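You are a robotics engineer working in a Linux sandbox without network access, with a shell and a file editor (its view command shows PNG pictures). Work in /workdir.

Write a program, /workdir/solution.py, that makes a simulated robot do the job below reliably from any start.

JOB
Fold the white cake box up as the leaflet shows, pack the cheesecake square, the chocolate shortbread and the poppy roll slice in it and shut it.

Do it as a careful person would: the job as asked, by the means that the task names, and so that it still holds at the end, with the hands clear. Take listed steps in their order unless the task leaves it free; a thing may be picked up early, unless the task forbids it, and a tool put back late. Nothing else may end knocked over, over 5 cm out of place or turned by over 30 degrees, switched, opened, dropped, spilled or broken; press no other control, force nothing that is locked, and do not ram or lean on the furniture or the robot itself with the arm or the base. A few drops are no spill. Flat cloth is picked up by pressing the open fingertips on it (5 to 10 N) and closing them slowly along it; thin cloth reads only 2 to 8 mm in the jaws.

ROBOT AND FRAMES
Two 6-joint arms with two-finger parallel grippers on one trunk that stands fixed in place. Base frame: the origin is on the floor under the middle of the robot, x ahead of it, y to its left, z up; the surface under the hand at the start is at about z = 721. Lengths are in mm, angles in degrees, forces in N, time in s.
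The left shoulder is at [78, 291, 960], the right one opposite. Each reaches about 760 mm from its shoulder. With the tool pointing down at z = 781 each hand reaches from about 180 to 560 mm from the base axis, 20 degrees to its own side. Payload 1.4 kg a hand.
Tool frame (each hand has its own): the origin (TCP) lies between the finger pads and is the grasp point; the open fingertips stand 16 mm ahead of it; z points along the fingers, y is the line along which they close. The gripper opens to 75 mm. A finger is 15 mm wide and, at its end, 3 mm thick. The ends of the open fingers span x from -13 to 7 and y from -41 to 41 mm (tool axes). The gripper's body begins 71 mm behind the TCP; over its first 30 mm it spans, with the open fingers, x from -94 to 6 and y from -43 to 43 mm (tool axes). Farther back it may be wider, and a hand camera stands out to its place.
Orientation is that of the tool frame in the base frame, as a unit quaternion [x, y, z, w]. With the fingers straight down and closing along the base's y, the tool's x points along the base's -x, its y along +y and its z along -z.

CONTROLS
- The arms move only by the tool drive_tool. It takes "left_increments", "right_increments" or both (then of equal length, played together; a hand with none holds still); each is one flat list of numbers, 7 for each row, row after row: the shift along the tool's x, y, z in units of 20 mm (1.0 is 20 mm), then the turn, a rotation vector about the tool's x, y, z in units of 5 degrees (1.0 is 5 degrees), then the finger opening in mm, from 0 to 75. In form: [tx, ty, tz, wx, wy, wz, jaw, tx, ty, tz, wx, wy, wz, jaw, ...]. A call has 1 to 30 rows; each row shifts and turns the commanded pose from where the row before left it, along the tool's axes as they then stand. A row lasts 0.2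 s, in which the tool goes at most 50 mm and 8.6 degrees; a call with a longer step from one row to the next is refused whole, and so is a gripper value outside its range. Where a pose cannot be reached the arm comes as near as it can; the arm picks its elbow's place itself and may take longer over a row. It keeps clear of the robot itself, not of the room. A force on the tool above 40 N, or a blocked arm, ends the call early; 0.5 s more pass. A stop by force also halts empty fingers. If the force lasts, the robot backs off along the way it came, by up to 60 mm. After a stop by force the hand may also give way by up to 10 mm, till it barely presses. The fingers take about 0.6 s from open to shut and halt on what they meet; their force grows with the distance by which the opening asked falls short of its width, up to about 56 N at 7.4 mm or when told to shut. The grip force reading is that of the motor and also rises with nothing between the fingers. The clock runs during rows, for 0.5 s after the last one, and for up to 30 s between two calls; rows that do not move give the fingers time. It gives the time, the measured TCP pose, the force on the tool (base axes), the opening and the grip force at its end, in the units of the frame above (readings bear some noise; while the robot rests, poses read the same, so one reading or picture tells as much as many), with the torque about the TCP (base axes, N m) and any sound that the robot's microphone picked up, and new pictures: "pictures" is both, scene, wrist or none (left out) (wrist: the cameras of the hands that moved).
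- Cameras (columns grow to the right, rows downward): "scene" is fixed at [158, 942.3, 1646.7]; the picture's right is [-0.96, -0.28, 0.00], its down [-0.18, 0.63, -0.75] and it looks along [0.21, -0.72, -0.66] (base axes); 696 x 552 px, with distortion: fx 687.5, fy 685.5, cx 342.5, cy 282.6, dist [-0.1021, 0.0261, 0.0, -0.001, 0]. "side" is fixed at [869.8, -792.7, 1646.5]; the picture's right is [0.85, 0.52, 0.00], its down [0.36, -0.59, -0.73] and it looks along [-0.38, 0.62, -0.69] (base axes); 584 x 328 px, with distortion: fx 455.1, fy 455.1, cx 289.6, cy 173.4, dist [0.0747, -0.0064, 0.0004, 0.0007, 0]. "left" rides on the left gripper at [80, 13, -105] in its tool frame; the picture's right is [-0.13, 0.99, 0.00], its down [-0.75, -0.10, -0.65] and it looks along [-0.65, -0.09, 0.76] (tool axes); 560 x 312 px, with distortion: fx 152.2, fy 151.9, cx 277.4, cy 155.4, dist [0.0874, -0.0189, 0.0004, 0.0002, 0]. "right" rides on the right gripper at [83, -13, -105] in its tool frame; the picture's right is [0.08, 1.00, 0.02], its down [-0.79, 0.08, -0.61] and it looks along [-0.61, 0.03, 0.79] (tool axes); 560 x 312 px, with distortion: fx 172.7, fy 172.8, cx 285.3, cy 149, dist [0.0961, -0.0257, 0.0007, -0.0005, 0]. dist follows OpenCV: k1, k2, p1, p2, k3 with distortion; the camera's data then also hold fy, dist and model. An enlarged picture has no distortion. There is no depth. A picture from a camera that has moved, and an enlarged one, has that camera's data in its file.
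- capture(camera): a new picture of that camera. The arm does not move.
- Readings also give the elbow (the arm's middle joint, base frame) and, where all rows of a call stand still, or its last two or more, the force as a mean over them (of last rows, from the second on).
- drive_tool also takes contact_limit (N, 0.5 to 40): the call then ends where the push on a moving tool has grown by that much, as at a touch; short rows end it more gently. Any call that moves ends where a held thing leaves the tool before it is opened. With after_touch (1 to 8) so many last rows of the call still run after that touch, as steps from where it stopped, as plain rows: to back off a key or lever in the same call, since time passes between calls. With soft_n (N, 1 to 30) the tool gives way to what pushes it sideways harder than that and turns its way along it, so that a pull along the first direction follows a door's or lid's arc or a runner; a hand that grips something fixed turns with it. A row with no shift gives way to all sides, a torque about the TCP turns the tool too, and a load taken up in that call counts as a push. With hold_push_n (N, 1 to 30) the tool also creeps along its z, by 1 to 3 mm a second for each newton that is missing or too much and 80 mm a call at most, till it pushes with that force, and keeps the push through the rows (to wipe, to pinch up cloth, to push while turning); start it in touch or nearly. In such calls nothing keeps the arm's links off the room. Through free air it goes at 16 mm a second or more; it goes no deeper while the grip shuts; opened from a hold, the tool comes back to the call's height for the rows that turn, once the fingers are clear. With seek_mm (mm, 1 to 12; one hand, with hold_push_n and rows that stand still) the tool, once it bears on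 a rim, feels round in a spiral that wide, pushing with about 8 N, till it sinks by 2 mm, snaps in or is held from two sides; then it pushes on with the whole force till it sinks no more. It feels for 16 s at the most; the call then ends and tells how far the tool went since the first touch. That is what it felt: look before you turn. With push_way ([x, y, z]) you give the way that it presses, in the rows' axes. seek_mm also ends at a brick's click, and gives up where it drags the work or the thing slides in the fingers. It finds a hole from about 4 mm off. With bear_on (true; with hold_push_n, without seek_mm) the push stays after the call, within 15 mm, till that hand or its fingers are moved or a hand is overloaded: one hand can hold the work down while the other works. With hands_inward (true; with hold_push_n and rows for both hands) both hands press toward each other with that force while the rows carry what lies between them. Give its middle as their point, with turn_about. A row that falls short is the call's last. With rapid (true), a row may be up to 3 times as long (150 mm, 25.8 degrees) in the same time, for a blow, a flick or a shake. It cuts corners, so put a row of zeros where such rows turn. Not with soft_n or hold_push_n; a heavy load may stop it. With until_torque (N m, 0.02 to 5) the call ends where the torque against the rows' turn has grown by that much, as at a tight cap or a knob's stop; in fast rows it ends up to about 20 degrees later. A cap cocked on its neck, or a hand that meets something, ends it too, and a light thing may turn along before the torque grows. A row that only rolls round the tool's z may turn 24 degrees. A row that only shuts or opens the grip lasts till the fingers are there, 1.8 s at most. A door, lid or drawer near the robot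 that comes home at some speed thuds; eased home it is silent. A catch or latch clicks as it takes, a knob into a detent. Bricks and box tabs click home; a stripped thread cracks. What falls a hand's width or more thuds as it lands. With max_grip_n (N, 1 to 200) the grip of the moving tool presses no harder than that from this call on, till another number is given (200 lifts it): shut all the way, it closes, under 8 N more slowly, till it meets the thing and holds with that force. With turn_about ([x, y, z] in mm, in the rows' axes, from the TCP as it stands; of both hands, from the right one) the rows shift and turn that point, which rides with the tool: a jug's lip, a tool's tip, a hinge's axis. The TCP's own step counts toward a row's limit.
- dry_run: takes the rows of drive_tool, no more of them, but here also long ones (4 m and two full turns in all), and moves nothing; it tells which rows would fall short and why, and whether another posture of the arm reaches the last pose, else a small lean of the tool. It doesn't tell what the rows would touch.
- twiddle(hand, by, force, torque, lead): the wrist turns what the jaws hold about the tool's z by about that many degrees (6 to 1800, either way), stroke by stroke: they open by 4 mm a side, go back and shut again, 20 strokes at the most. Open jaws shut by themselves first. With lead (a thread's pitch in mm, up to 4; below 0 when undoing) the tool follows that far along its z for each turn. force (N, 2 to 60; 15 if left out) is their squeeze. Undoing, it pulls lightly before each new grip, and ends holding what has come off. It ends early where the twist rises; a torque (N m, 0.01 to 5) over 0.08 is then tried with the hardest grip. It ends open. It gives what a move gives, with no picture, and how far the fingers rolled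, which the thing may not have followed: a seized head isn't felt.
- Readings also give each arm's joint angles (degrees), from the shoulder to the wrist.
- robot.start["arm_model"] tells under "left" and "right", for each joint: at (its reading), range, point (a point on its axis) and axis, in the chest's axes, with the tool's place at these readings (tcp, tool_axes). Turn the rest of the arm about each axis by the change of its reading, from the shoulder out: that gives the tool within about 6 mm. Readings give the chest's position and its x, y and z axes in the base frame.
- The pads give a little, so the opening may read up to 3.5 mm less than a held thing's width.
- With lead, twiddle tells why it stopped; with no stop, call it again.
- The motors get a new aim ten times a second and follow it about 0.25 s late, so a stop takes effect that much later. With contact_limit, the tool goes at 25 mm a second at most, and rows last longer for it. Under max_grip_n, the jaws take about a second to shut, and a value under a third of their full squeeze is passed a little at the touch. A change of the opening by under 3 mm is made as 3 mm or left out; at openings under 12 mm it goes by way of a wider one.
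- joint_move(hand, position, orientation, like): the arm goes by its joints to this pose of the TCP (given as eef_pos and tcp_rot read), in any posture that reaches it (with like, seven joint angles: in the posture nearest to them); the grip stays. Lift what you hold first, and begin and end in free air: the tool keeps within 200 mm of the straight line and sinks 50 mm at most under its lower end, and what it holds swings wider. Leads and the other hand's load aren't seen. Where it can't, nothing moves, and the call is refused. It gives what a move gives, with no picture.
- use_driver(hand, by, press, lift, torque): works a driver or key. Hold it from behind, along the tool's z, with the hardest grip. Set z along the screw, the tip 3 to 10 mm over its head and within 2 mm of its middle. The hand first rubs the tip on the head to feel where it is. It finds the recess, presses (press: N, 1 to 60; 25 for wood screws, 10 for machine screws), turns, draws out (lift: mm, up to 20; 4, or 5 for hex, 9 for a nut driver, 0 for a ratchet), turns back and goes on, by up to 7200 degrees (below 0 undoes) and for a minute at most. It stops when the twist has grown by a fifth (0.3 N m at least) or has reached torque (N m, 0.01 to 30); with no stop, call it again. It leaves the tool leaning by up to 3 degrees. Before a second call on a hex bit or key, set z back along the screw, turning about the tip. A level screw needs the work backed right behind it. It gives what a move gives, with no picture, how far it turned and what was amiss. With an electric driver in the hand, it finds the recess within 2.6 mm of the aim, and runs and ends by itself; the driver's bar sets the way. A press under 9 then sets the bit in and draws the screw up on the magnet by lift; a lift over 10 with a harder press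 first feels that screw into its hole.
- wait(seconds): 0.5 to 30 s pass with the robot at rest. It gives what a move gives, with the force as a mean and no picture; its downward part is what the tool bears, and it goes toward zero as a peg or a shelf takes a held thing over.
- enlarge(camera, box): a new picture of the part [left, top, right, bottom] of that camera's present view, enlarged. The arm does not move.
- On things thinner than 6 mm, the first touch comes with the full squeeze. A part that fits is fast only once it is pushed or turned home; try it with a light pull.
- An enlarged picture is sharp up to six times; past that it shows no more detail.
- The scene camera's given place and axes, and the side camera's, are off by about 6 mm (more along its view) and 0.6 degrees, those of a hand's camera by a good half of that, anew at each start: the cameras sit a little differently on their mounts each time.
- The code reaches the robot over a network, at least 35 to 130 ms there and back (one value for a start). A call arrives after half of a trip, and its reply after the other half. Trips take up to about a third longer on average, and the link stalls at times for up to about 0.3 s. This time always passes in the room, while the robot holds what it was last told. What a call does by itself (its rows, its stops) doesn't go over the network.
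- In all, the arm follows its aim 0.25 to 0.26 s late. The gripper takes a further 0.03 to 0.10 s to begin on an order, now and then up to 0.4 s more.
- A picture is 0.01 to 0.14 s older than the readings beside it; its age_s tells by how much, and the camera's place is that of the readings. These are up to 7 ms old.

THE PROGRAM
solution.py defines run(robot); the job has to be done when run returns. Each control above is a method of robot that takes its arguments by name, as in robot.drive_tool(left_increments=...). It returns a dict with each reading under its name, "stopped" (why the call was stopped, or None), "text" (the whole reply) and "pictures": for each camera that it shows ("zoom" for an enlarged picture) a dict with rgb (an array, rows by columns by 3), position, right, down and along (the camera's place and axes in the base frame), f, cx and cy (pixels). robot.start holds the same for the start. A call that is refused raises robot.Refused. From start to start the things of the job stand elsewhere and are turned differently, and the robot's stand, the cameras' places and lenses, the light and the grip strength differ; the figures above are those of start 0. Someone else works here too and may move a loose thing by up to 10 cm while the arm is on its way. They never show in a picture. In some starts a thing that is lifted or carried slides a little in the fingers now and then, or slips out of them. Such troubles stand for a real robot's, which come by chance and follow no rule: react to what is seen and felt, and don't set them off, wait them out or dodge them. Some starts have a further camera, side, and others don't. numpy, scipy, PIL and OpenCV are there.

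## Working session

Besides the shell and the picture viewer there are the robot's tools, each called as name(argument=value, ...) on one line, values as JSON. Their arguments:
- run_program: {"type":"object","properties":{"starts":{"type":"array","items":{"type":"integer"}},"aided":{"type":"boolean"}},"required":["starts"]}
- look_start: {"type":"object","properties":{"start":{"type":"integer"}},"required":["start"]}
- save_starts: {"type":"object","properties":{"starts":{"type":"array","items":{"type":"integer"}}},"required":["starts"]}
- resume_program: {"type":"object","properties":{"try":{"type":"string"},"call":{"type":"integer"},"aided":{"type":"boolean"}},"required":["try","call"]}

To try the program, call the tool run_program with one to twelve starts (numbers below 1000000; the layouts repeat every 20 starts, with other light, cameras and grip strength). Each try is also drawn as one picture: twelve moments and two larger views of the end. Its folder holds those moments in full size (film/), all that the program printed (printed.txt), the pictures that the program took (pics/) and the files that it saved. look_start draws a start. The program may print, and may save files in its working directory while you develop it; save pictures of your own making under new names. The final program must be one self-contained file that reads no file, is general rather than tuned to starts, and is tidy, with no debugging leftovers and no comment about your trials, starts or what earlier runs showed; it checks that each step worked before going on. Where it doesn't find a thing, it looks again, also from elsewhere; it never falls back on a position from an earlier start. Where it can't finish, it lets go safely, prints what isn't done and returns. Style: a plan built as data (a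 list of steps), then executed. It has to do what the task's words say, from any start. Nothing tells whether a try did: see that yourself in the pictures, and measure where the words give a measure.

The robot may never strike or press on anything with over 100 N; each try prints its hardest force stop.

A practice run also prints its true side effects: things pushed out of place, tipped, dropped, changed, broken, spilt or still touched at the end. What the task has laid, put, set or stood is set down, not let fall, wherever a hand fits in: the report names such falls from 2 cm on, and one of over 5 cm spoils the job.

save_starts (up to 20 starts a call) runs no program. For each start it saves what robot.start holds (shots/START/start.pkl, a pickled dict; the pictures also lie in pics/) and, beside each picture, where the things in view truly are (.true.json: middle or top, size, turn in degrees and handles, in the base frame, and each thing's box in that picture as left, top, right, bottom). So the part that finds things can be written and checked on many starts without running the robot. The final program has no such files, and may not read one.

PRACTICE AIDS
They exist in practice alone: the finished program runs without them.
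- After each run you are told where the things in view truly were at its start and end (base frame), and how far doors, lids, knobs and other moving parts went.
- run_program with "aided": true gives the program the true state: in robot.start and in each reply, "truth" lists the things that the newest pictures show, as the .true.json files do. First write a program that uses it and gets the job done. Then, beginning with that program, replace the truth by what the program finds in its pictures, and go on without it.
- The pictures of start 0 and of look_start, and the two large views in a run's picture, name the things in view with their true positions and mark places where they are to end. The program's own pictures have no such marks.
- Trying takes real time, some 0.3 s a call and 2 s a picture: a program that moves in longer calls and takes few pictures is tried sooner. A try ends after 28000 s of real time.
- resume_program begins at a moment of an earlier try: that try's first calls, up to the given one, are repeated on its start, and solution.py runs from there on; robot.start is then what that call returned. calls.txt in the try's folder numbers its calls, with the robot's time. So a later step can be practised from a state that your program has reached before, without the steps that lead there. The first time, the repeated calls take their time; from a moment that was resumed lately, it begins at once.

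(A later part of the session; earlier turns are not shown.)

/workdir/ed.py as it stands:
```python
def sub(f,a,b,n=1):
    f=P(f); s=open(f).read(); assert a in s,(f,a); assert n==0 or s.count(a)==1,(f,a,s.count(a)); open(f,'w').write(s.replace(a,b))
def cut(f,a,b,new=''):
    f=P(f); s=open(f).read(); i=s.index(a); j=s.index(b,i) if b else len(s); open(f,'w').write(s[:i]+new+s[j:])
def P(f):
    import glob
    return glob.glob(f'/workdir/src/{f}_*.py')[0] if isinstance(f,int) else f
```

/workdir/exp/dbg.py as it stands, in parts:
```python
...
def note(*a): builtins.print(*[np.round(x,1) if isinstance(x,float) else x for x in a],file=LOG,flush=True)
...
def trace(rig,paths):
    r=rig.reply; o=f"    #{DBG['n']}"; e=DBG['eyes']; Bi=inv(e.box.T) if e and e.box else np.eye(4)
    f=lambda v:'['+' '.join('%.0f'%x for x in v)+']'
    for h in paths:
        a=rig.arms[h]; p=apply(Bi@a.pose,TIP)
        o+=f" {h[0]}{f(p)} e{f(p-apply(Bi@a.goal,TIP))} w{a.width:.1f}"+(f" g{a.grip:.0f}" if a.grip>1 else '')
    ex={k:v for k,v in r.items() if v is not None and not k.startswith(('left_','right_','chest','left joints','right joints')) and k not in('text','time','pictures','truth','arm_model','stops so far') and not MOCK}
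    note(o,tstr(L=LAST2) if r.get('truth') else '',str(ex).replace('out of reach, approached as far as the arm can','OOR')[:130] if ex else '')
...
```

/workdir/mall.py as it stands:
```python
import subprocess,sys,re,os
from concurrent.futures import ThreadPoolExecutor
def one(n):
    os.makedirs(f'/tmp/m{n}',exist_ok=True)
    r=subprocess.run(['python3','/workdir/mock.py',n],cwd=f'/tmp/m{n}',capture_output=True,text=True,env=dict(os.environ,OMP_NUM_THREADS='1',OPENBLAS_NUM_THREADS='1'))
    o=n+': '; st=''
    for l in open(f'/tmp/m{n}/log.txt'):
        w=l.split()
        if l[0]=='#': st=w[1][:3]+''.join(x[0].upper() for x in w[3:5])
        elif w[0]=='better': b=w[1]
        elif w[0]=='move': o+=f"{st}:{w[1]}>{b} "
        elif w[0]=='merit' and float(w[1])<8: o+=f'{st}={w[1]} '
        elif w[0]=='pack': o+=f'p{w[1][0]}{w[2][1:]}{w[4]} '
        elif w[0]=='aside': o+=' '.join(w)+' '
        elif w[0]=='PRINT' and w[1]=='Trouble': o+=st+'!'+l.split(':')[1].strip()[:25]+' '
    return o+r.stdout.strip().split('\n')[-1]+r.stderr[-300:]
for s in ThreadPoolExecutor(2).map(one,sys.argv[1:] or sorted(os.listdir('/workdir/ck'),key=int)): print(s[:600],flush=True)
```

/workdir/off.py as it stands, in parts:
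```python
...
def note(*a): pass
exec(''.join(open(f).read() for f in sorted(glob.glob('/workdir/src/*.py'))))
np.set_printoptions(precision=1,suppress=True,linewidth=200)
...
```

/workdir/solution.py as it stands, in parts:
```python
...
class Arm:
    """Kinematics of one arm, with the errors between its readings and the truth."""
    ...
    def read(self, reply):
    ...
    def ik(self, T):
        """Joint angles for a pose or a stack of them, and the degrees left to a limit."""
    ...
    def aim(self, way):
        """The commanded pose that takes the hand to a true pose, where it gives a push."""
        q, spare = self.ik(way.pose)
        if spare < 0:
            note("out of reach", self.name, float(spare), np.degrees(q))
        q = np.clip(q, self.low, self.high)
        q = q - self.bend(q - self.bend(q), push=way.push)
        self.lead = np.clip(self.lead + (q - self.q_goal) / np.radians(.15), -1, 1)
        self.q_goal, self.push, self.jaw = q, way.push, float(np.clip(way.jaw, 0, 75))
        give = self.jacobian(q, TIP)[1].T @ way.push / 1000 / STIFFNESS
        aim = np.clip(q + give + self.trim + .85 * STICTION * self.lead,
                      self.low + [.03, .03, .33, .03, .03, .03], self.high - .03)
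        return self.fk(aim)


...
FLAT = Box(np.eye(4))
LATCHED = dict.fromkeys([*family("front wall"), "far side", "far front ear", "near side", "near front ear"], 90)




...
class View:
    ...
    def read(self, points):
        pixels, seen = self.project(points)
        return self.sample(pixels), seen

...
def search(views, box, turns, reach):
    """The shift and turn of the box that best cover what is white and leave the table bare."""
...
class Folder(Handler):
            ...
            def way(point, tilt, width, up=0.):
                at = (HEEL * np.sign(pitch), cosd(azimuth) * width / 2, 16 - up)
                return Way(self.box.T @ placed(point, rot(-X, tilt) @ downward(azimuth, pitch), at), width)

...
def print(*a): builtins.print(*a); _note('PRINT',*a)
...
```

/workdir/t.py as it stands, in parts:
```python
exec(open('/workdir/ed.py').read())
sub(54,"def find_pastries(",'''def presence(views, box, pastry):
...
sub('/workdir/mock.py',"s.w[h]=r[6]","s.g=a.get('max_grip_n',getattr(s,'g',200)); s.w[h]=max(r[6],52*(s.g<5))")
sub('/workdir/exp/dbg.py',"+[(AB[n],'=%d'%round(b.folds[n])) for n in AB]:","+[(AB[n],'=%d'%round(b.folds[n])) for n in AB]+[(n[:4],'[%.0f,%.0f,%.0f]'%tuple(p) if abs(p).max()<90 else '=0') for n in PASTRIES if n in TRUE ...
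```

run_program(starts=[80], aided=true)

```text
start 80: the program ran to its end; ended at 221 s after 131 calls; force stops 0; side effects: cb poppy broken; picture: runs/062_start80/film.png
truly, at the start (base frame, mm): white cake box middle [351.0, 98.0, 722.0], turned 177.0 degrees; cheesecake square middle [565.0, 123.0, 735.0], turned -146.0 degrees; white cake box inside top [351.0, 97.0, 723.0], turned 177.0 degrees; chocolate shortbread middle [541.0, -19.0, 734.0], turned 62.0 degrees; poppy roll slice middle [508.0, -118.0, 733.0], turned -67.0 degrees; white cake box lid middle [340.0, -129.0, 722.0], turned to 0.0 degrees (shut 90.0, open 0.0); white cake box left lid wing middle [443.0, -138.0, 722.0], turned to 0.0 degrees (shut 90.0, open 0.0); white cake box lid flap middle [334.0, -237.0, 722.0], turned to 0.0 degrees (shut 90.0, open 0.0); white cake box back wall middle [345.0, -18.0, 722.0], turned to -0.0 degrees (shut 90.0, open 0.0); white cake box right lid wing middle [236.0, -128.0, 722.0], turned to 0.0 degrees (shut 90.0, open 0.0); white cake box front wall middle [357.0, 214.0, 722.0], turned to -0.0 degrees (shut 90.0, open 0.0); white cake box left back ear middle [457.0, -22.0, 722.0], turned to 0.0 degrees (shut 90.0, open 0.0); white cake box wall top middle [358.0, 242.0, 722.0], turned to -0.0 degrees (shut 90.0, open 0.0); white cake box inner wall middle [360.0, 270.0, 722.0], turned to -0.0 degrees (shut 90.0, open 0.0); white cake box right front ear middle [245.0, 220.0, 722.0], turned to -0.0 degrees (shut 90.0, open 0.0); white cake box left front ear middle [469.0, 209.0, 722.0], turned to -0.0 degrees (shut 90.0, open 0.0)
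truly, at the end (base frame, mm): white cake box middle [351.0, 98.0, 722.0], turned 177.0 degrees; cheesecake square middle [564.0, 124.0, 735.0], turned -147.0 degrees; white cake box inside top [351.0, 97.0, 723.0], turned 177.0 degrees; chocolate shortbread middle [543.0, -16.0, 734.0], turned 63.0 degrees; poppy roll slice middle [507.0, -121.0, 733.0], turned -58.0 degrees; white cake box right front ear middle [245.0, 220.0, 722.0], turned to -0.0 degrees (shut 90.0, open 0.0); white cake box inner wall middle [360.0, 270.0, 722.0], turned to -0.0 degrees (shut 90.0, open 0.0); white cake box lid flap middle [334.0, -237.0, 722.0], turned to 0.0 degrees (shut 90.0, open 0.0); white cake box wall top middle [358.0, 242.0, 722.0], turned to -0.0 degrees (shut 90.0, open 0.0); fork middle [133.0, -510.0, 768.0], turned -11.0 degrees; white cake box front wall middle [357.0, 214.0, 722.0], turned to -0.0 degrees (shut 90.0, open 0.0); white cake box right lid wing middle [236.0, -128.0, 722.0], turned to 0.0 degrees (shut 90.0, open 0.0); white cake box lid middle [340.0, -129.0, 722.0], turned to 0.0 degrees (shut 90.0, open 0.0); white cake box right side middle [239.0, 104.0, 722.0], turned to 0.0 degrees (shut 90.0, open 0.0); white cake box left front ear middle [469.0, 209.0, 722.0], turned to -0.0 degrees (shut 90.0, open 0.0); white cake box left lid wing middle [443.0, -138.0, 722.0], turned to 0.0 degrees (shut 90.0, open 0.0)
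truly, parts that move: white cake box lid turns from 90 (shut) to 0 (open) degrees: 0 at the start, 0 to 0 on the way, 0 at the end; white cake box left lid wing turns from 90 (shut) to 0 (open) degrees: 0 at the start, 0 to 0 on the way, 0 at the end; white cake box lid flap turns from 90 (shut) to 0 (open) degrees: 0 at the start, 0 to 0 on the way, 0 at the end; white cake box back wall turns from 90 (shut) to 0 (open) degrees: -0 at the start, -0 to -0 on the way, -0 at the end; white cake box right lid wing turns from 90 (shut) to 0 (open) degrees: 0 at the start, 0 to 0 on the way, 0 at the end; white cake box front wall turns from 90 (shut) to 0 (open) degrees: -0 at the start, -0 to -0 on the way, -0 at the end; white cake box left back ear turns from 90 (shut) to 0 (open) degrees: 0 at the start, 0 to 0 on the way, 0 at the end; white cake box wall top turns from 90 (shut) to 0 (open) degrees: -0 at the start, -0 to -0 on the way, -0 at the end
cheesecake square 9 49.06566237657839 48.3 9.5
39.1 6.9
chocolate shortbread 3.5 51.00775048232981 49.0 2.6
45.6 3.5
poppy roll slice 20 50.28192973901565 47.6 4.6
26.5 15.2
The box is folded, packed and shut.
```

```bash
cd /workdir
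cp -r src old/src_062 && grep -n "note(\|trace(\|xyw(" src/*.py | cut -c1-150; cat mock.py; cat src/50_view.py src/52_eyes.py src/54_room.py
```

```text
src/10_geom.py:47:    s, c = np.linalg.norm(w), (np.trace(R) - 1) / 2
src/20_arm.py:179:            note("out of reach", self.name, float(spare), np.degrees(q))
src/40_rig.py:73:            trace(self, paths)
src/56_look.py:62:            note("found", name, pastry.foot)
src/56_look.py:124:        note("share", share * 100, count)
src/56_look.py:135:            note("gone", gone)
src/56_look.py:155:        note("inspect", share * 100, pastry.foot - known.foot, pastry.yaw - known.yaw, pastry.width)
src/58_hands.py:115:        note("better", least)
src/58_hands.py:126:            note("move", merit, xyw(self.box)[[0, 1, 3]].round())
src/58_hands.py:130:        note("merit", merit)
src/58_hands.py:150:        note("chosen", [(o.hand, o.detail) for o in chosen])
src/65_pack.py:88:        note("pack", pick.hand, pick.detail, put.detail[0], spot, closing)
src/65_pack.py:110:            note("aside", name, option.hand, np.array(option.detail))
src/70_plan.py:61:        note("STEP", step.title)
"""usage: python3 mock.py [start]  -- runs solution.py against an ideal robot; folds are faked by FAKE hooks"""
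import sys,pickle,copy,time,os,numpy as np
G={}
exec(compile(open('/workdir/solution.py').read(),'solution.py','exec'),G)
globals().update({k:G[k] for k in ('pose','turn','Arm','Rotation','HANDS','JOINTS')})
class Refused(Exception): pass
class Mock:
    Refused=Refused
    def __init__(s,n):
        s.start=pickle.load(open(f'/workdir/shots/{n}/start.pkl','rb')); s.r=dict(s.start)
        s.a={h:Arm(s.start,h) for h in HANDS}; s.T={h:s.a[h].reading for h in HANDS}; s.w={h:75 for h in HANDS}; s.t=0; s.n=0
    def rep(s):
        s.n+=1
        for h in HANDS:
            q=np.zeros(7); q[JOINTS]=np.degrees(s.a[h].ik(s.T[h])[0])
            s.r.update({h+'_eef_pos':s.T[h][:3,3],h+'_tcp_rot':Rotation.from_matrix(s.T[h][:3,:3]).as_quat(),h+'_joint angles':q,h+'_width':s.w[h],h+'_grasp_force':5})
        s.r['time']=s.t; s.r['truth']=[]; s.r['heard']='click'
        return dict(s.r)
    def drive_tool(s,**a):
        for h in HANDS:
            R=np.reshape(a.get(h+'_increments',[]),(-1,7)); assert len(R)<=30
            for r in R:
                assert np.linalg.norm(r[:3])<=2.5 and np.linalg.norm(r[3:6])<=1.72 and 0<=r[6]<=75
                s.T[h]=s.T[h]@pose(r[:3]*20,turn(np.radians(r[3:6]*5))); s.g=a.get('max_grip_n',getattr(s,'g',200)); s.w[h]=max(r[6],52*(s.g<5))
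            s.t+=.2*len(R)
        s.t+=.5
        return s.rep()
    def joint_move(s,hand,position,orientation,**a): s.T[hand]=pose(position,Rotation.from_quat(orientation).as_matrix()); return s.rep()
    def wait(s,seconds): s.t+=seconds; return s.rep()
    def capture(s,**a): return s.rep()
    def enlarge(s,**a): return s.rep()
if __name__=='__main__':
    m=Mock(int(sys.argv[1]) if len(sys.argv)>1 else 12); G['MOCK'].append(1); t=time.time()
    if not G['CK']: G['MOCK'].append(open(f'/workdir/ck/{sys.argv[1]}','rb').read())
    G['run'](m); print('calls',m.n,'sim',round(m.t),'cpu',round(time.time()-t))


# ---------------------------------------------------------------- pictures

WIDEST = 3.2                                        # squared tangent up to which the lens model holds

Match = namedtuple("Match", "panel points normals rim offsets found")


def best_steps(strength, reach, least):
    """Where along each profile (half pixels apart) the likeliest step is, and if there is one."""
    offsets = (np.arange(strength.shape[1]) - (strength.shape[1] - 1) / 2) / 2
    peak = (strength >= np.roll(strength, 1, 1)) & (strength >= np.roll(strength, -1, 1)) & (strength > least)
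    merit = (peak * np.minimum(strength, 3 * least) * np.exp(-(offsets / reach) ** 2))[:, 1:-1]
    i, j = np.arange(len(merit)), merit.argmax(1) + 1
    a, b, c = strength[i, j - 1], strength[i, j], strength[i, j + 1]
    return offsets[j] + (a - c) / np.minimum(a - 2 * b + c, -1e-3) / 4, merit.max(1) > 0


class View:
    """A picture and the place that it was taken from.

    Its layers are brightness and tone. Tone is red against blue: 0 on the table, 1 on white
    card, and far more on anything baked."""

    def __init__(self, picture, table, arm=None, palette=None):
        self.rgb = np.asarray(picture["rgb"])
        self.f, self.c = vec(picture["f"], picture.get("fy", picture["f"])), vec(picture["cx"], picture["cy"])
        self.lens = np.array(picture.get("dist", np.zeros(5)), float)
        axes = np.array([picture["right"], picture["down"], picture["along"]]).T
        self.T = self.given = pose(picture["position"], Rotation.from_matrix(axes).as_matrix())
        self.arm = arm
        if arm:
            self.posture = arm.q, arm.way, arm.push
            self.mount = inv(arm.fk(arm.q)) @ self.given
            self.T = self.place(arm.errors)
        logs = np.log(cv2.GaussianBlur(self.rgb.astype(np.float32), (0, 0), .7) + 8)
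        light, warmth = logs.mean(2), logs[..., 0] - logs[..., 2]
        white, cool, warm = self.palette = self.gauge(light, warmth, table) if palette is None else palette
        self.layers = np.float32(np.dstack([light - white, (warmth - cool) / (warm - cool)]))

    def gauge(self, light, warmth, table):
        """The brightness of white, and the warmth of table and card where the two meet."""
        self.layers = np.dstack([light, *(f(warmth, disc(3)) for f in (cv2.erode, cv2.dilate)),
                                 cv2.erode(light, disc(3))])
        samples, seen = self.read(GROUND[30:160:2, 50:-50:2] + table * Z)
        bright, cool, warm, darkest = samples[seen].T if seen.any() else self.layers.reshape(-1, 4).T
        white = np.percentile(bright, 75)
        rim = (darkest > white - .7) & (warm - cool > .12) & (warm - cool < .7)
        return white, *((np.median(cool[rim]), np.median(warm[rim])) if rim.sum() > 8 else (-.2, .1))

    def place(self, errors):
        q, way, push = self.posture
        return self.arm.fk(q + self.arm.bend(q, way, errors, push)) @ twist(errors[6:12], self.mount[:3, 3]) @ self.mount

    def sway(self):
        """The camera's shift and turn for a unit of each of the arm's errors."""
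        here = inv(self.place(self.arm.errors))
        moves = [self.place(self.arm.errors + step) @ here for step in .01 * np.eye(len(Arm.PRIOR))]
        return np.array([np.r_[T[:3, 3], rotvec(T[:3, :3])] for T in moves]).T / .01

    def project(self, points):
        """Pixels, and whether they are in the picture."""
        p = (points - self.T[:3, 3]) @ self.T[:3, :3]
        x, y = np.moveaxis(p[..., :2] / np.maximum(p[..., 2:], 1), -1, 0)
        r = np.minimum(x * x + y * y, WIDEST)
        k1, k2, p1, p2 = self.lens[:4]
        grow = 1 + r * (k1 + k2 * r) + 2 * (p1 * y + p2 * x)
        pixels = np.stack([x * grow + p2 * r, y * grow + p1 * r], -1) * self.f + self.c
        size = np.array(self.rgb.shape[1::-1])
        return pixels, (p[..., 2] > 15) & (r < WIDEST) & (np.abs(pixels - size / 2) < size / 2 - 3).all(-1)

    def sample(self, pixels):
        return np.stack([map_coordinates(layer, np.moveaxis(pixels, -1, 0), order=1, mode="nearest")
                         for layer in self.layers.T], -1)

    def read(self, points):
        pixels, seen = self.project(points)
        return self.sample(pixels), seen

    def kinds(self, points):
        """Whether table, something white or something baked is seen in line with some points."""
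        samples, seen = self.read(points)
        light, tone = np.moveaxis(samples, -1, 0)
        lit = seen & (light > -1.1)
        return np.array([lit & (tone > -.7) & (tone < .45), lit & (tone > .55) & (tone < 2), seen & (tone > 2)])

    def profiles(self, pixels, normals, reach):
        steps = np.arange(-reach - 1, reach + 1.1, .5)
        return np.moveaxis(self.sample(pixels[:, None] + steps[:, None] * normals[:, None]), -1, 0)

    def leverage(self, points, normals):
        """Pixels along the normals for each millimetre that the points shift."""
        moved = self.project(points[:, None] + np.r_[np.zeros((1, 3)), np.eye(3) / 10])[0]
        return 10 * np.einsum("nij,nj->ni", moved[:, 1:] - moved[:, :1], normals)

    def match(self, box, reach, names=NAMES):
        """The box's edge points that are in sight, and how far off they are found in the picture."""
        eye = self.T[:3, 3]
        folds = np.array([box.folds[name] for name in NAMES])
        use = np.isin(EDGES.panel, [NAMES.index(n) for n in names]) & (EDGES.cut | (folds[EDGES.panel] > 40))
        panel, point, out, cut = (column[use] for column in EDGES)
        frames = np.array([box.frame(name) for name in NAMES])[panel]
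        points = np.einsum("nij,nj->ni", frames[:, :3, :3], point) + frames[:, :3, 3]
        out, face = np.einsum("nij,nj->ni", frames[:, :3, :3], out), frames[:, :3, 2]
        across = np.cross(points - eye, np.cross(face, out))
        across /= np.linalg.norm(across, axis=1)[:, None]
        slant = (across * out).sum(1)
        across *= np.sign(slant)[:, None]
        points = points + CARD / 2 * np.where(cut[:, None], np.sign((across * face).sum(1))[:, None] * face, across)
        pixels, seen = self.project(points)
        along = self.project(points + np.cross(face, out))[0] - pixels
        normals = along[:, ::-1] * [1, -1] / (np.linalg.norm(along, axis=1)[:, None] + 1e-9)
        normals *= np.sign(((self.project(points + across)[0] - pixels) * normals).sum(1))[:, None]
        inside, outside = (box.sight(eye, points + side * across) for side in (-3, 4))
        inside[panel, np.arange(len(panel))] = np.nan
        seen &= ~(inside > 6).any(0) & ~(outside > -8).any(0)
        rim = np.isnan(outside).all(0)
        light, tone = self.profiles(pixels, normals, reach)
        seen &= light[:, light.shape[1] // 2 - 4:][:, :9].max(1) > -1.1
        darker, tone = np.minimum(light[:, :-4], light[:, 4:]), np.clip(tone, -.3, 1.3)
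        fall = (tone[:, :-4] - tone[:, 4:]) * (darker > -1.3)
        rise = (light[:, 4:] - light[:, :-4]) * (darker > -1.7)
        shaded = face[:, 2:] * np.sign(((eye - points) * face).sum(1))[:, None] < .7
        strength = np.where(rim[:, None], fall + 1.5 * shaded * rise, 3 * np.abs(rise) * (reach < 5))
        offsets, found = best_steps(strength, reach, .2)
        return Match(*(column[seen] for column in (panel, points, normals, rim, offsets, found)))


# ---------------------------------------------------------------- finding the box

def search(views, box, turns, reach):
    """The shift and turn of the box that best cover what is white and leave the table bare."""
    half = int(380 / CELL)
    cloud, centre = box.cloud(), box.T[:3, 3]
    layer = np.rint((cloud[:, 2] - centre[2]) / 17)
    maps = {}
    for k in np.unique(layer[layer < 5]):
        table, white, _ = sum(view.kinds(GROUND + (centre[2] + 17 * k) * Z) * 1. for view in views)
        maps[k] = np.float32((white / 2 - table) / np.maximum(1, table + white))
    found = []
    for angle in turns:
        spots, score = np.rint((cloud - centre) @ rot(Z, angle).T / CELL).astype(int)[:, :2] + half, 0
        for k, evidence in maps.items():
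            shape = np.zeros((2 * half + 1,) * 2, np.float32)
            shape[tuple(spots[layer == k].T)] = 1
            shape = cv2.morphologyEx(shape, cv2.MORPH_CLOSE, np.ones((5, 5)))
            if k == 0:
                shape = 2 * shape - cv2.erode(shape, disc(6)) - cv2.dilate(shape, disc(5))
            score = score + cv2.filter2D(evidence, -1, shape, borderType=cv2.BORDER_CONSTANT)
        score = np.where(around(centre) < reach, score, -np.inf)
        found.append((score.max(), angle, GROUND.reshape(-1, 3)[score.argmax()]))
    _, angle, spot = max(found, key=lambda f: f[0])
    return box.moved(pose(spot + centre[2] * Z, rot(Z, angle) @ box.T[:3, :3]))


def looseness(view, box, surveying):
    """By how many millimetres and degrees a camera may be off; a hand is trusted most near the box."""
    if surveying:
        return np.repeat([.6, .1] if view.arm else [15, 1.5], 3)
    distance = np.linalg.norm(box.cloud() - view.T[:3, 3], axis=1).min() if view.arm else 0
    return np.repeat([.7, .12], 3) * np.clip((distance / 170) ** 2, 1, 5)


def fit(views, box, doubts, reaches, arms=(), panels=NAMES):
    """Fit the box's place and the doubtful folds to its edges; with arms, their errors too.

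    Gives the box and how sure it is: the standard errors of x, y, z, turn and those folds."""
    names, n = list(doubts), len(Arm.PRIOR)
    own = 5 + len(names)
    first = own + n * len(arms)
    spread = np.r_[30, 30, 10 if arms else .01, 8, list(doubts.values()), .5, np.tile(Arm.SPREAD, len(arms)),
                   np.ravel([looseness(view, box, bool(arms)) for view in views])]
    x = np.zeros(len(spread))
    x[own:first] = np.ravel([arm.errors - Arm.PRIOR for arm in arms])
    sways = [view.sway() if view.arm in arms else None for view in views]

    def adopt():
        for i, arm in enumerate(arms):
            arm.errors = Arm.PRIOR + x[own + n * i:][:n]
        for view, jitter in zip(views, x[first:].reshape(-1, 6)):
            T = view.place(view.arm.errors) if view.arm else view.given
            view.T = twist(jitter, T[:3, 3]) @ T
        return Box(pose(box.T[:3, 3] + x[:3], rot(Z, x[3]) @ box.T[:3, :3]), {
            **box.folds, **{name: box.folds[name] + dx for name, dx in zip(names, x[4:])}})

    def turning(point, axis):
        return np.radians(np.r_[np.cross(point, axis), axis])

    for reach in reaches:
        shape, rows, misses = adopt(), [], []
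        hinges = [turning(shape.at(name, *PANELS[name].hinge), shape.frame(name)[:3, :3] @ PANELS[name].axis)
                  for name in names]
        moves = np.array([*np.eye(6)[:3], turning(shape.T[:3, 3], Z), *hinges]).T
        for k, view in enumerate(views):
            found = view.match(shape, reach, panels)
            panel, points, normals, rim, offsets, _ = (column[found.found] for column in found)
            pull = view.leverage(points, normals)
            pull = np.c_[pull, np.cross(points, pull)]
            J = np.zeros((len(pull), len(x)))
            J[:, :own - 1], J[:, own - 1] = pull @ moves, rim
            for i, name in enumerate(names):
                J[:, 4 + i] *= np.isin(panel, [NAMES.index(member) for member in family(name)])
            if view.arm in arms:
                J[:, own + n * arms.index(view.arm):][:, :n] = -pull @ sways[k]
            J[:, first + 6 * k:][:, :6] = -pull @ np.array(
                [*np.eye(6)[:3], *(turning(view.T[:3, 3], axis) for axis in np.eye(3))]).T
            rows.append(J)
            misses.append(offsets - x[own - 1] * rim)
        J, miss, step, scale = np.vstack(rows), np.hstack(misses), np.zeros(len(x)), max(.8, reach / 3.5)
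        for _ in range(4):
            weight = (scale + (miss - J @ step) ** 2 / scale) ** -2
            H = J.T @ (J * weight[:, None]) + np.diag(spread ** -2)
            step = np.linalg.solve(H, J.T @ (weight * miss) - x / spread ** 2)
        x += step
    return adopt(), np.sqrt(np.diag(np.linalg.inv(H)))[:own - 1]


def support(views, box, names=NAMES):
    """The share of the edge points in sight that are found where the box has them, and their number."""
    good = np.hstack([m.found & (np.abs(m.offsets) < 1.3) for m in (view.match(box, 2, names) for view in views)])
    return good.sum() / max(1, len(good)), good.sum()


def credit(views, box, names=NAMES, reach=2):
    """Edge points found near where the box has them, less half of those that are missed."""
    return sum((1.5 * m.found * np.exp(-(1.5 * m.offsets / reach) ** 2) - .5).sum()
               for m in (view.match(box, reach, names) for view in views))


def amended(views, box):
    """The box with its standing wings and flap turned, if they are plainly not where it has them."""
    for name in ("far wing", "near wing", "flap"):
        if box.folds[name] > 55 and credit(views, box, family(name)) < 0:
            turned = max((box.folded({name: box.folds[name] + by}) for by in range(-45, 31, 3)),
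                         key=lambda shape: credit(views, shape, family(name)))
            if credit(views, turned, family(name)) > 8 and support(views, turned, family(name))[0] > .6:
                box = turned
    return box


def track(views, last, expected):
    """The box in some pictures, from how it was last seen and the folds that it should have got since."""
    steady = [name for name in NAMES if not any(name in family(other) for other in expected)]
    doubts = {name: 8. if name in expected else .7 for name in NAMES[1:] if last.folds[name] != LATCHED.get(name)}

    def scanned(box):
        for name, likeliest in expected.items():
            low, high = np.clip(np.sort([last.folds[name], likeliest]) + [-25, 25], -12, 116)
            box = max((box.folded({name: angle}) for angle in np.arange(low, high + 1, 4)), key=lambda shape: (
                credit(views, shape, family(name), 3) - abs(shape.folds[name] - likeliest) ** .5))
        return box

    def fits(box):
        box = fit(views, box, {}, (14, 9, 6, 4, 3), panels=steady)[0]
        seeds = [scanned(box)] + [fit(views, shape, dict.fromkeys(expected, 8.), (14, 9, 6))[0]
                                  for shape in (box, last.moved(box.T)) if expected]
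        for seed in seeds:
            shape = fit(views, seed, doubts, (4, 3, 2, 2))[0]
            yield credit(views, shape), support(views, shape)[0], shape

    best = max(fits(last.folded(expected)), key=by_merit)
    if best[1] < .7:
        best = max(best, *fits(search(views, last.folded(expected), range(-40, 41, 4), 170)), key=by_merit)
    return fit(views, amended(views, best[2]), {}, (4, 2))[0]


def find_blank(views, arms, table):
    """The flat blank, whichever way round it fits better, while the arms' errors are unknown."""
    def fitted(guess):
        for arm in arms:
            arm.errors = Arm.PRIOR
        return fit(views, guess, {}, (24, 18, 12, 8, 5, 3, 2), arms)[0]

    first = search(views, Box(pose([350, 0, table + CARD / 2])), range(-90, 90, 4), 600)
    second = search(views, first, range(168, 193, 4), 300)
    return fitted(max(first, second, key=lambda guess: support(views, fitted(guess))[1]))


# ---------------------------------------------------------------- the table and the pastries

TALL = 290.                                         # taken for the height of what can't be seen past
NEXT_TABLE = 55.                                    # and of what adjoins the table's ends
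PASTRIES = {"cheesecake square": 4, "chocolate shortbread": 4, "poppy roll slice": 20}     # corners; the paler first

Pastry = namedtuple("Pastry", "foot yaw width height corners")


def footprint(points):
    """The cells of the map under a cloud of points."""
    marks = np.zeros(GROUND.shape[:2], np.uint8)
    marks[cells(points)] = 1
    return cv2.morphologyEx(marks, cv2.MORPH_CLOSE, np.ones((5, 5))) > 0


def votes(views, z):
    """For each cell at some height: how many views see table, white and baked things there."""
    return sum(view.kinds(GROUND + z * Z) * 1 for view in views)


def chart_room(views, table, covered):
    """For each cell: how far it lies from the table's near edge, and how high things may stand on it.

    Whatever stands on a cell is lower than any ray that passes over it and ends on the table,
    unless it is the flank of something tall, which may overhang."""
    blue, white, baked = votes(views, table)
    framed = sum(view.project(GROUND + table * Z)[1] * 1 for view in views)
    bare = np.uint8(blue >= np.maximum(np.clip((white + baked) / 2, 1, 3), framed / 5))
    bare = cv2.morphologyEx(bare, cv2.MORPH_OPEN, disc(2))
    patches = cv2.connectedComponents(cv2.morphologyEx(bare | covered, cv2.MORPH_CLOSE, disc(2)))[1]
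    clear = patches == np.median(patches[covered])
    seen = clear & (bare > 0)
    front = GROUND[seen.argmax(0), np.arange(seen.shape[1])][seen.any(0)]
    pairs = np.random.default_rng(0).choice(front, (200, 2))
    origin, inward = max(((a, unit(np.cross(b - a, Z))) for a, b in pairs if b[1] > a[1]),
                         key=lambda line: (np.abs((front - line[0]) @ line[1]) < 5).sum())
    depth, along = (GROUND - origin) @ inward, GROUND @ np.cross(Z, inward)
    ends = np.percentile(along[seen & (np.abs(depth - 90) < 80)], (.3, 99.7))
    beyond = np.maximum(along - ends[1], ends[0] - along)
    heights = np.full(bare.shape, TALL, np.float32)
    for height in (110, 80, 55, 35, 20, 10):
        heights[votes(views, table + height)[0] >= 2] = height
    under_arms = (from_shelf(GROUND + SHELF[0][2] * Z) < 70) & (white + baked < 4)
    heights[clear | under_arms | (depth < 12)] = 0
    heights[(beyond > -20) & (heights > NEXT_TABLE)] = NEXT_TABLE
    heights = cv2.medianBlur(cv2.morphologyEx(heights, cv2.MORPH_OPEN, disc(2)), 5)
    sideways = cv2.line(0 * disc(45), *np.int32(np.rint(45 + np.outer((45, -45), inward[:2] * (1, -1)))).tolist(), 1)
    overhung = cv2.dilate(cv2.morphologyEx(np.uint8(heights == TALL), cv2.MORPH_OPEN, disc(8)), sideways)
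    heights[(overhung > 0) & (heights > 0)] = TALL
    return depth, np.where((beyond > 8) & ~covered, np.clip(beyond - 50, NEXT_TABLE, TALL), heights)


def prism(pastry):
    angles = pastry.yaw + (np.arange(pastry.corners) + .5) * 360 / pastry.corners
    ring = np.c_[cosd(angles), sind(angles), 0 * angles] * pastry.width / 2 / cosd(180 / pastry.corners)
    return pastry.foot + np.r_[ring, ring + pastry.height * Z]


def fit_pastry(views, guess, spread):
    """Fit place, turn, width and height to the outline; gives the share of it that then fits."""
    def shaped(x):
        return Pastry(guess.foot + [*x[:2], 0], *(guess[1:4] + x[2:]), guess.corners)

    x, spread = np.zeros(5), np.array(spread, float)
    for reach in (10, 7, 5, 3, 2):
        corners, rows, misses, count = prism(shaped(x)), [np.zeros((0, 5))], [[]], 0
        moves = np.stack([prism(shaped(x + step)) - corners for step in np.eye(5)], -1)
        for view in views:
            pixels, seen = view.project(corners)
            if not seen.all():
                continue
            hull = cv2.convexHull(np.float32(pixels), returnPoints=False)[:, 0]
            sides = pixels[np.roll(hull, -1)] - pixels[hull]
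            lengths = np.linalg.norm(sides, axis=1)
            at = np.interp((np.arange(48) + .5) / 48 * lengths.sum(), np.r_[0, lengths.cumsum()], np.arange(len(hull) + 1))
            side, share = at.astype(int), (at % 1)[:, None]
            mix = np.eye(len(corners))[hull[side]] * (1 - share) + np.eye(len(corners))[np.roll(hull, -1)[side]] * share
            normals = sides[side, ::-1] * [1, -1] / lengths[side, None]
            light, tone = view.profiles(mix @ pixels, normals, reach)
            tone = np.clip(tone, 1, 3.5)
            offsets, found = best_steps((tone[:, :-4] - tone[:, 4:]) * (light[:, 4:] > -1.3), reach, .5)
            rows.append(np.einsum("ni,nc,cij->nj", view.leverage(mix @ corners, normals), mix, moves)[found])
            misses.append(offsets[found] - .5)
            count += (found | (light[:, -1] > -1.3)).sum()
        J, miss, scale = np.vstack(rows), np.hstack(misses), max(1, reach / 2.5)
        weight = (scale + miss ** 2 / scale) ** -2
        x += np.linalg.solve(J.T @ (J * weight[:, None]) + np.diag(spread ** -2), J.T @ (weight * miss) - x / spread ** 2)
    return shaped(x), (np.abs(miss) < 1.2).sum() / max(count, 30)


def presence(views, box, pastry):
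    """How many views show a pastry at its place, less those that show the place empty."""
    points, total = pastry.foot + np.mgrid[-10:11:10, -10:11:10, 13:14].reshape(3, -1).T, 0.
    for view in views:
        table, white, baked = view.kinds(points) & ~(box.sight(view.T[:3, 3], points) > 0).any(0)
        total += baked.mean() - ((table | white) & (view.read(points)[0][:, 0] > -.7)).mean()
    return total


def find_pastries(views, table, where, names):
    """Those of some pastries that lie on certain cells of the map."""
    blue, white, baked = votes(views, table + 12)
    evidence = np.float32(where & (baked > 1.5 * (blue + white)))
    evidence, found = cv2.filter2D(evidence, -1, np.float32(disc(6) / disc(6).sum())), []
    while evidence.max() > .55 and len(found) < 12:
        foot = GROUND.reshape(-1, 3)[cv2.blur(evidence, (3, 3)).argmax()] + (table + 1) * Z
        evidence[around(foot) < 46] = 0
        near = sorted((view for view in views if view.kinds(foot[None] + 12 * Z)[2]),
                      key=lambda view: np.linalg.norm(view.T[:3, 3] - foot))[:8]
        pastry, share = max((fit_pastry(near, Pastry(foot, yaw, 51., 21., corners), (15, 15, 25, 3, 2))
                             for yaw, corners in ((0, 20), (0, 4), (30, 4), (60, 4))), key=lambda f: f[1])
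        top = pastry.foot + pastry.height * Z + np.mgrid[-15:16:6, -15:16:6, :1].reshape(3, -1).T
        if share > (.65 if len(near) > 4 else .55):
            found.append((share, np.median([view.read(top)[0][:, 0] for view in near]), pastry))
    distinct = []
    for _, light, pastry in sorted(found, key=lambda f: -f[0]):
        if all(np.linalg.norm(pastry.foot - other.foot) > 40 for _, other in distinct):
            distinct.append((light, pastry))
    named = {}
    for corners in set(PASTRIES.values()):
        alike = [name for name in PASTRIES if name in names and PASTRIES[name] == corners]
        shaped = [f for f in distinct if f[1].corners == corners][:len(alike)]
        named.update(zip(alike, (pastry for _, pastry in sorted(shaped, key=lambda f: -f[0]))))
    return named
```

```bash
cd /workdir && python3 - <<'EOF'
exec(open('/workdir/ed.py').read())
sub(20,'''        q, spare = self.ik(way.pose)
        if spare < 0:
            note("out of reach", self.name, float(spare), np.degrees(q))
        q = np.clip(q, self.low, self.high)
''','''        q = np.clip(self.ik(way.pose)[0], self.low, self.high)
''')
sub(30,'''"near front ear"], 90)


''','''"near front ear"], 90)
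''')
s=open('exp/dbg.py').read()
s+='''_aim=Arm.aim
def aim(s,way):
    q,spare=s.ik(way.pose)
    if spare<0: note("out of reach", s.name, float(spare), np.degrees(q))
    return _aim(s,way)
Arm.aim=aim
'''
open('exp/dbg.py','w').write(s)
EOF
cat > mkfinal <<'EOF'
#!/usr/bin/env python3
"""Builds the final solution.py: src without the note()/trace() lines."""
import glob,re
s=''.join(open(f).read() for f in sorted(glob.glob('/workdir/src/*.py')))
s=re.sub(r'(?m)^ +(note|trace)\(.*\)\n','',s)
s=re.sub(r'\n{4,}','\n\n\n',s)
assert not re.search(r'(?<![.\w])(note|trace|xyw)\(',s)
compile(s,'solution.py','exec'); open('/workdir/solution.py','w').write(s); print(len(s.splitlines()),'lines')
EOF
chmod +x mkfinal && ./mkfinal && (python3 -m pyflakes solution.py 2>&1 | head) ; ./mk 'calls=1400' && time python3 mall.py
```

```text
2097 lines
python3.13: No module named pyflakes
0: pl48,36 pl24,12 pr16,16 calls 356 sim 757 cpu 11
1: priNS:5.1>12.0 pl32,32 pr28,24 pr24,24 calls 365 sim 797 cpu 11
2: priNS:3.0>12.0 priNS:7.6>12.0 turNB:7.7>11.2 raiBW:3.0>10.5 priNW:5.2>12.0 priFO:6.4>11.1 pl8,8 pl32,8 pl4,4 shuLC:3.0>10.0 calls 407 sim 857 cpu 23
3: raiBW:3.0>11.3 priFW:4.2>11.3 priNW:3.0>12.0 pl28,28 pr12,12 pr28,28 calls 381 sim 834 cpu 14
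4: turFF:6.3>12.0 priNW:4.1>12.0 pl42,36 pr24,24 pr24,28 calls 372 sim 795 cpu 13
5: priNS:4.3>12.0 turFF:3.0>11.2 rolFW:3.0>12.0 turFB:3.0>12.0 priNW:3.0>12.0 priNW:3.0>11.8 priFO:5.7>11.9 pl28,28 pl28,16 pr50,40 shuLC:3.0>11.0 calls 423 sim 919 cpu 21
6: priNS:3.0>12.0 pl20,20 pl24,24 pr24,24 calls 364 sim 783 cpu 11
7: priFW:3.1>12.0 priNW:3.0>12.0 pr16,16 pl24,24 pl32,32 shuLC:3.0>10.0 calls 378 sim 825 cpu 14
8: turFF:3.0>12.0 pl40,36 pr12,12 pl46,40 calls 367 sim 802 cpu 12
9: priFS:4.6>11.8 priNS:3.0>12.0 turFF:3.0>12.0 turNF:3.0>10.2 turNB:3.0>8.8 raiBW:3.0>11.3 pacCS:3.0>11.2 pr44,36 pacCS:3.0>11.3 pr36,0 pl44,40 calls 416 sim 885 cpu 40
10: raiBW:3.0>11.3 priNW:3.0>12.0 priNW:6.8>12.0 priFO:7.9>12.0 pacCS:7.3>11.7 pl40,36 pl36,12 pl40,40 shuLC:3.0>10.0 calls 402 sim 862 cpu 20
11: priNS:3.0>12.0 raiBW:3.0>11.3 priNW:4.3>12.0 pacCS:3.0>11.3 pl48,36 pacCS:3.0>9.5 pl50,28 pr24,24 shuLC:3.0>10.0 calls 396 sim 835 cpu 19
12: priNS:7.7>12.0 priNW:4.8>11.2 pl36,36 pl28,28 pr28,28 calls 369 sim 788 cpu 12
13: turFB:3.8>12.0 raiBW:6.7>11.0 priFW:5.5>11.3 priNW:3.0>12.0 priNW:3.0>12.0 priFO:7.8>10.7 pr24,24 pr32,8 pl48,40 calls 402 sim 862 cpu 19
14: priNS:3.0>12.0 turNB:3.0>12.0 raiBW:3.0>9.8 priFW:4.7>11.1 priNW:3.0>11.8 priNW:6.9>10.6 priFO:6.7>12.0 pr12,12 pr8,8 pl28,28 calls 412 sim 882 cpu 20
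15: priNW:7.9>11.8 priNW:6.2>12.0 priFO:5.5>12.0 pr24,24 pl16,16 pl40,40 shuLC:3.0>10.0 calls 388 sim 829 cpu 16
16: priNS:3.0>11.6 pl20,20 pl24,12 pl32,32 calls 363 sim 789 cpu 12
17: turFB:3.0>12.0 raiBW:3.0>9.6 priNW:3.0>12.0 pacCS:3.7>11.1 pl46,36 pl32,12 pr32,32 shuLC:3.0>10.0 calls 395 sim 858 cpu 17
18: priNS:3.0>11.8 turFF:6.0>11.0 priNW:3.0>12.0 pl36,36 pl20,16 pr24,24 calls 377 sim 790 cpu 13
19: priFS:5.0>12.0 priNS:3.0>11.3 raiBW:6.2>11.1 pl24,24 pr36,20 pr28,28 calls 376 sim 816 cpu 13
real	2m55.388s
user	5m17.553s
sys	0m16.555s
```

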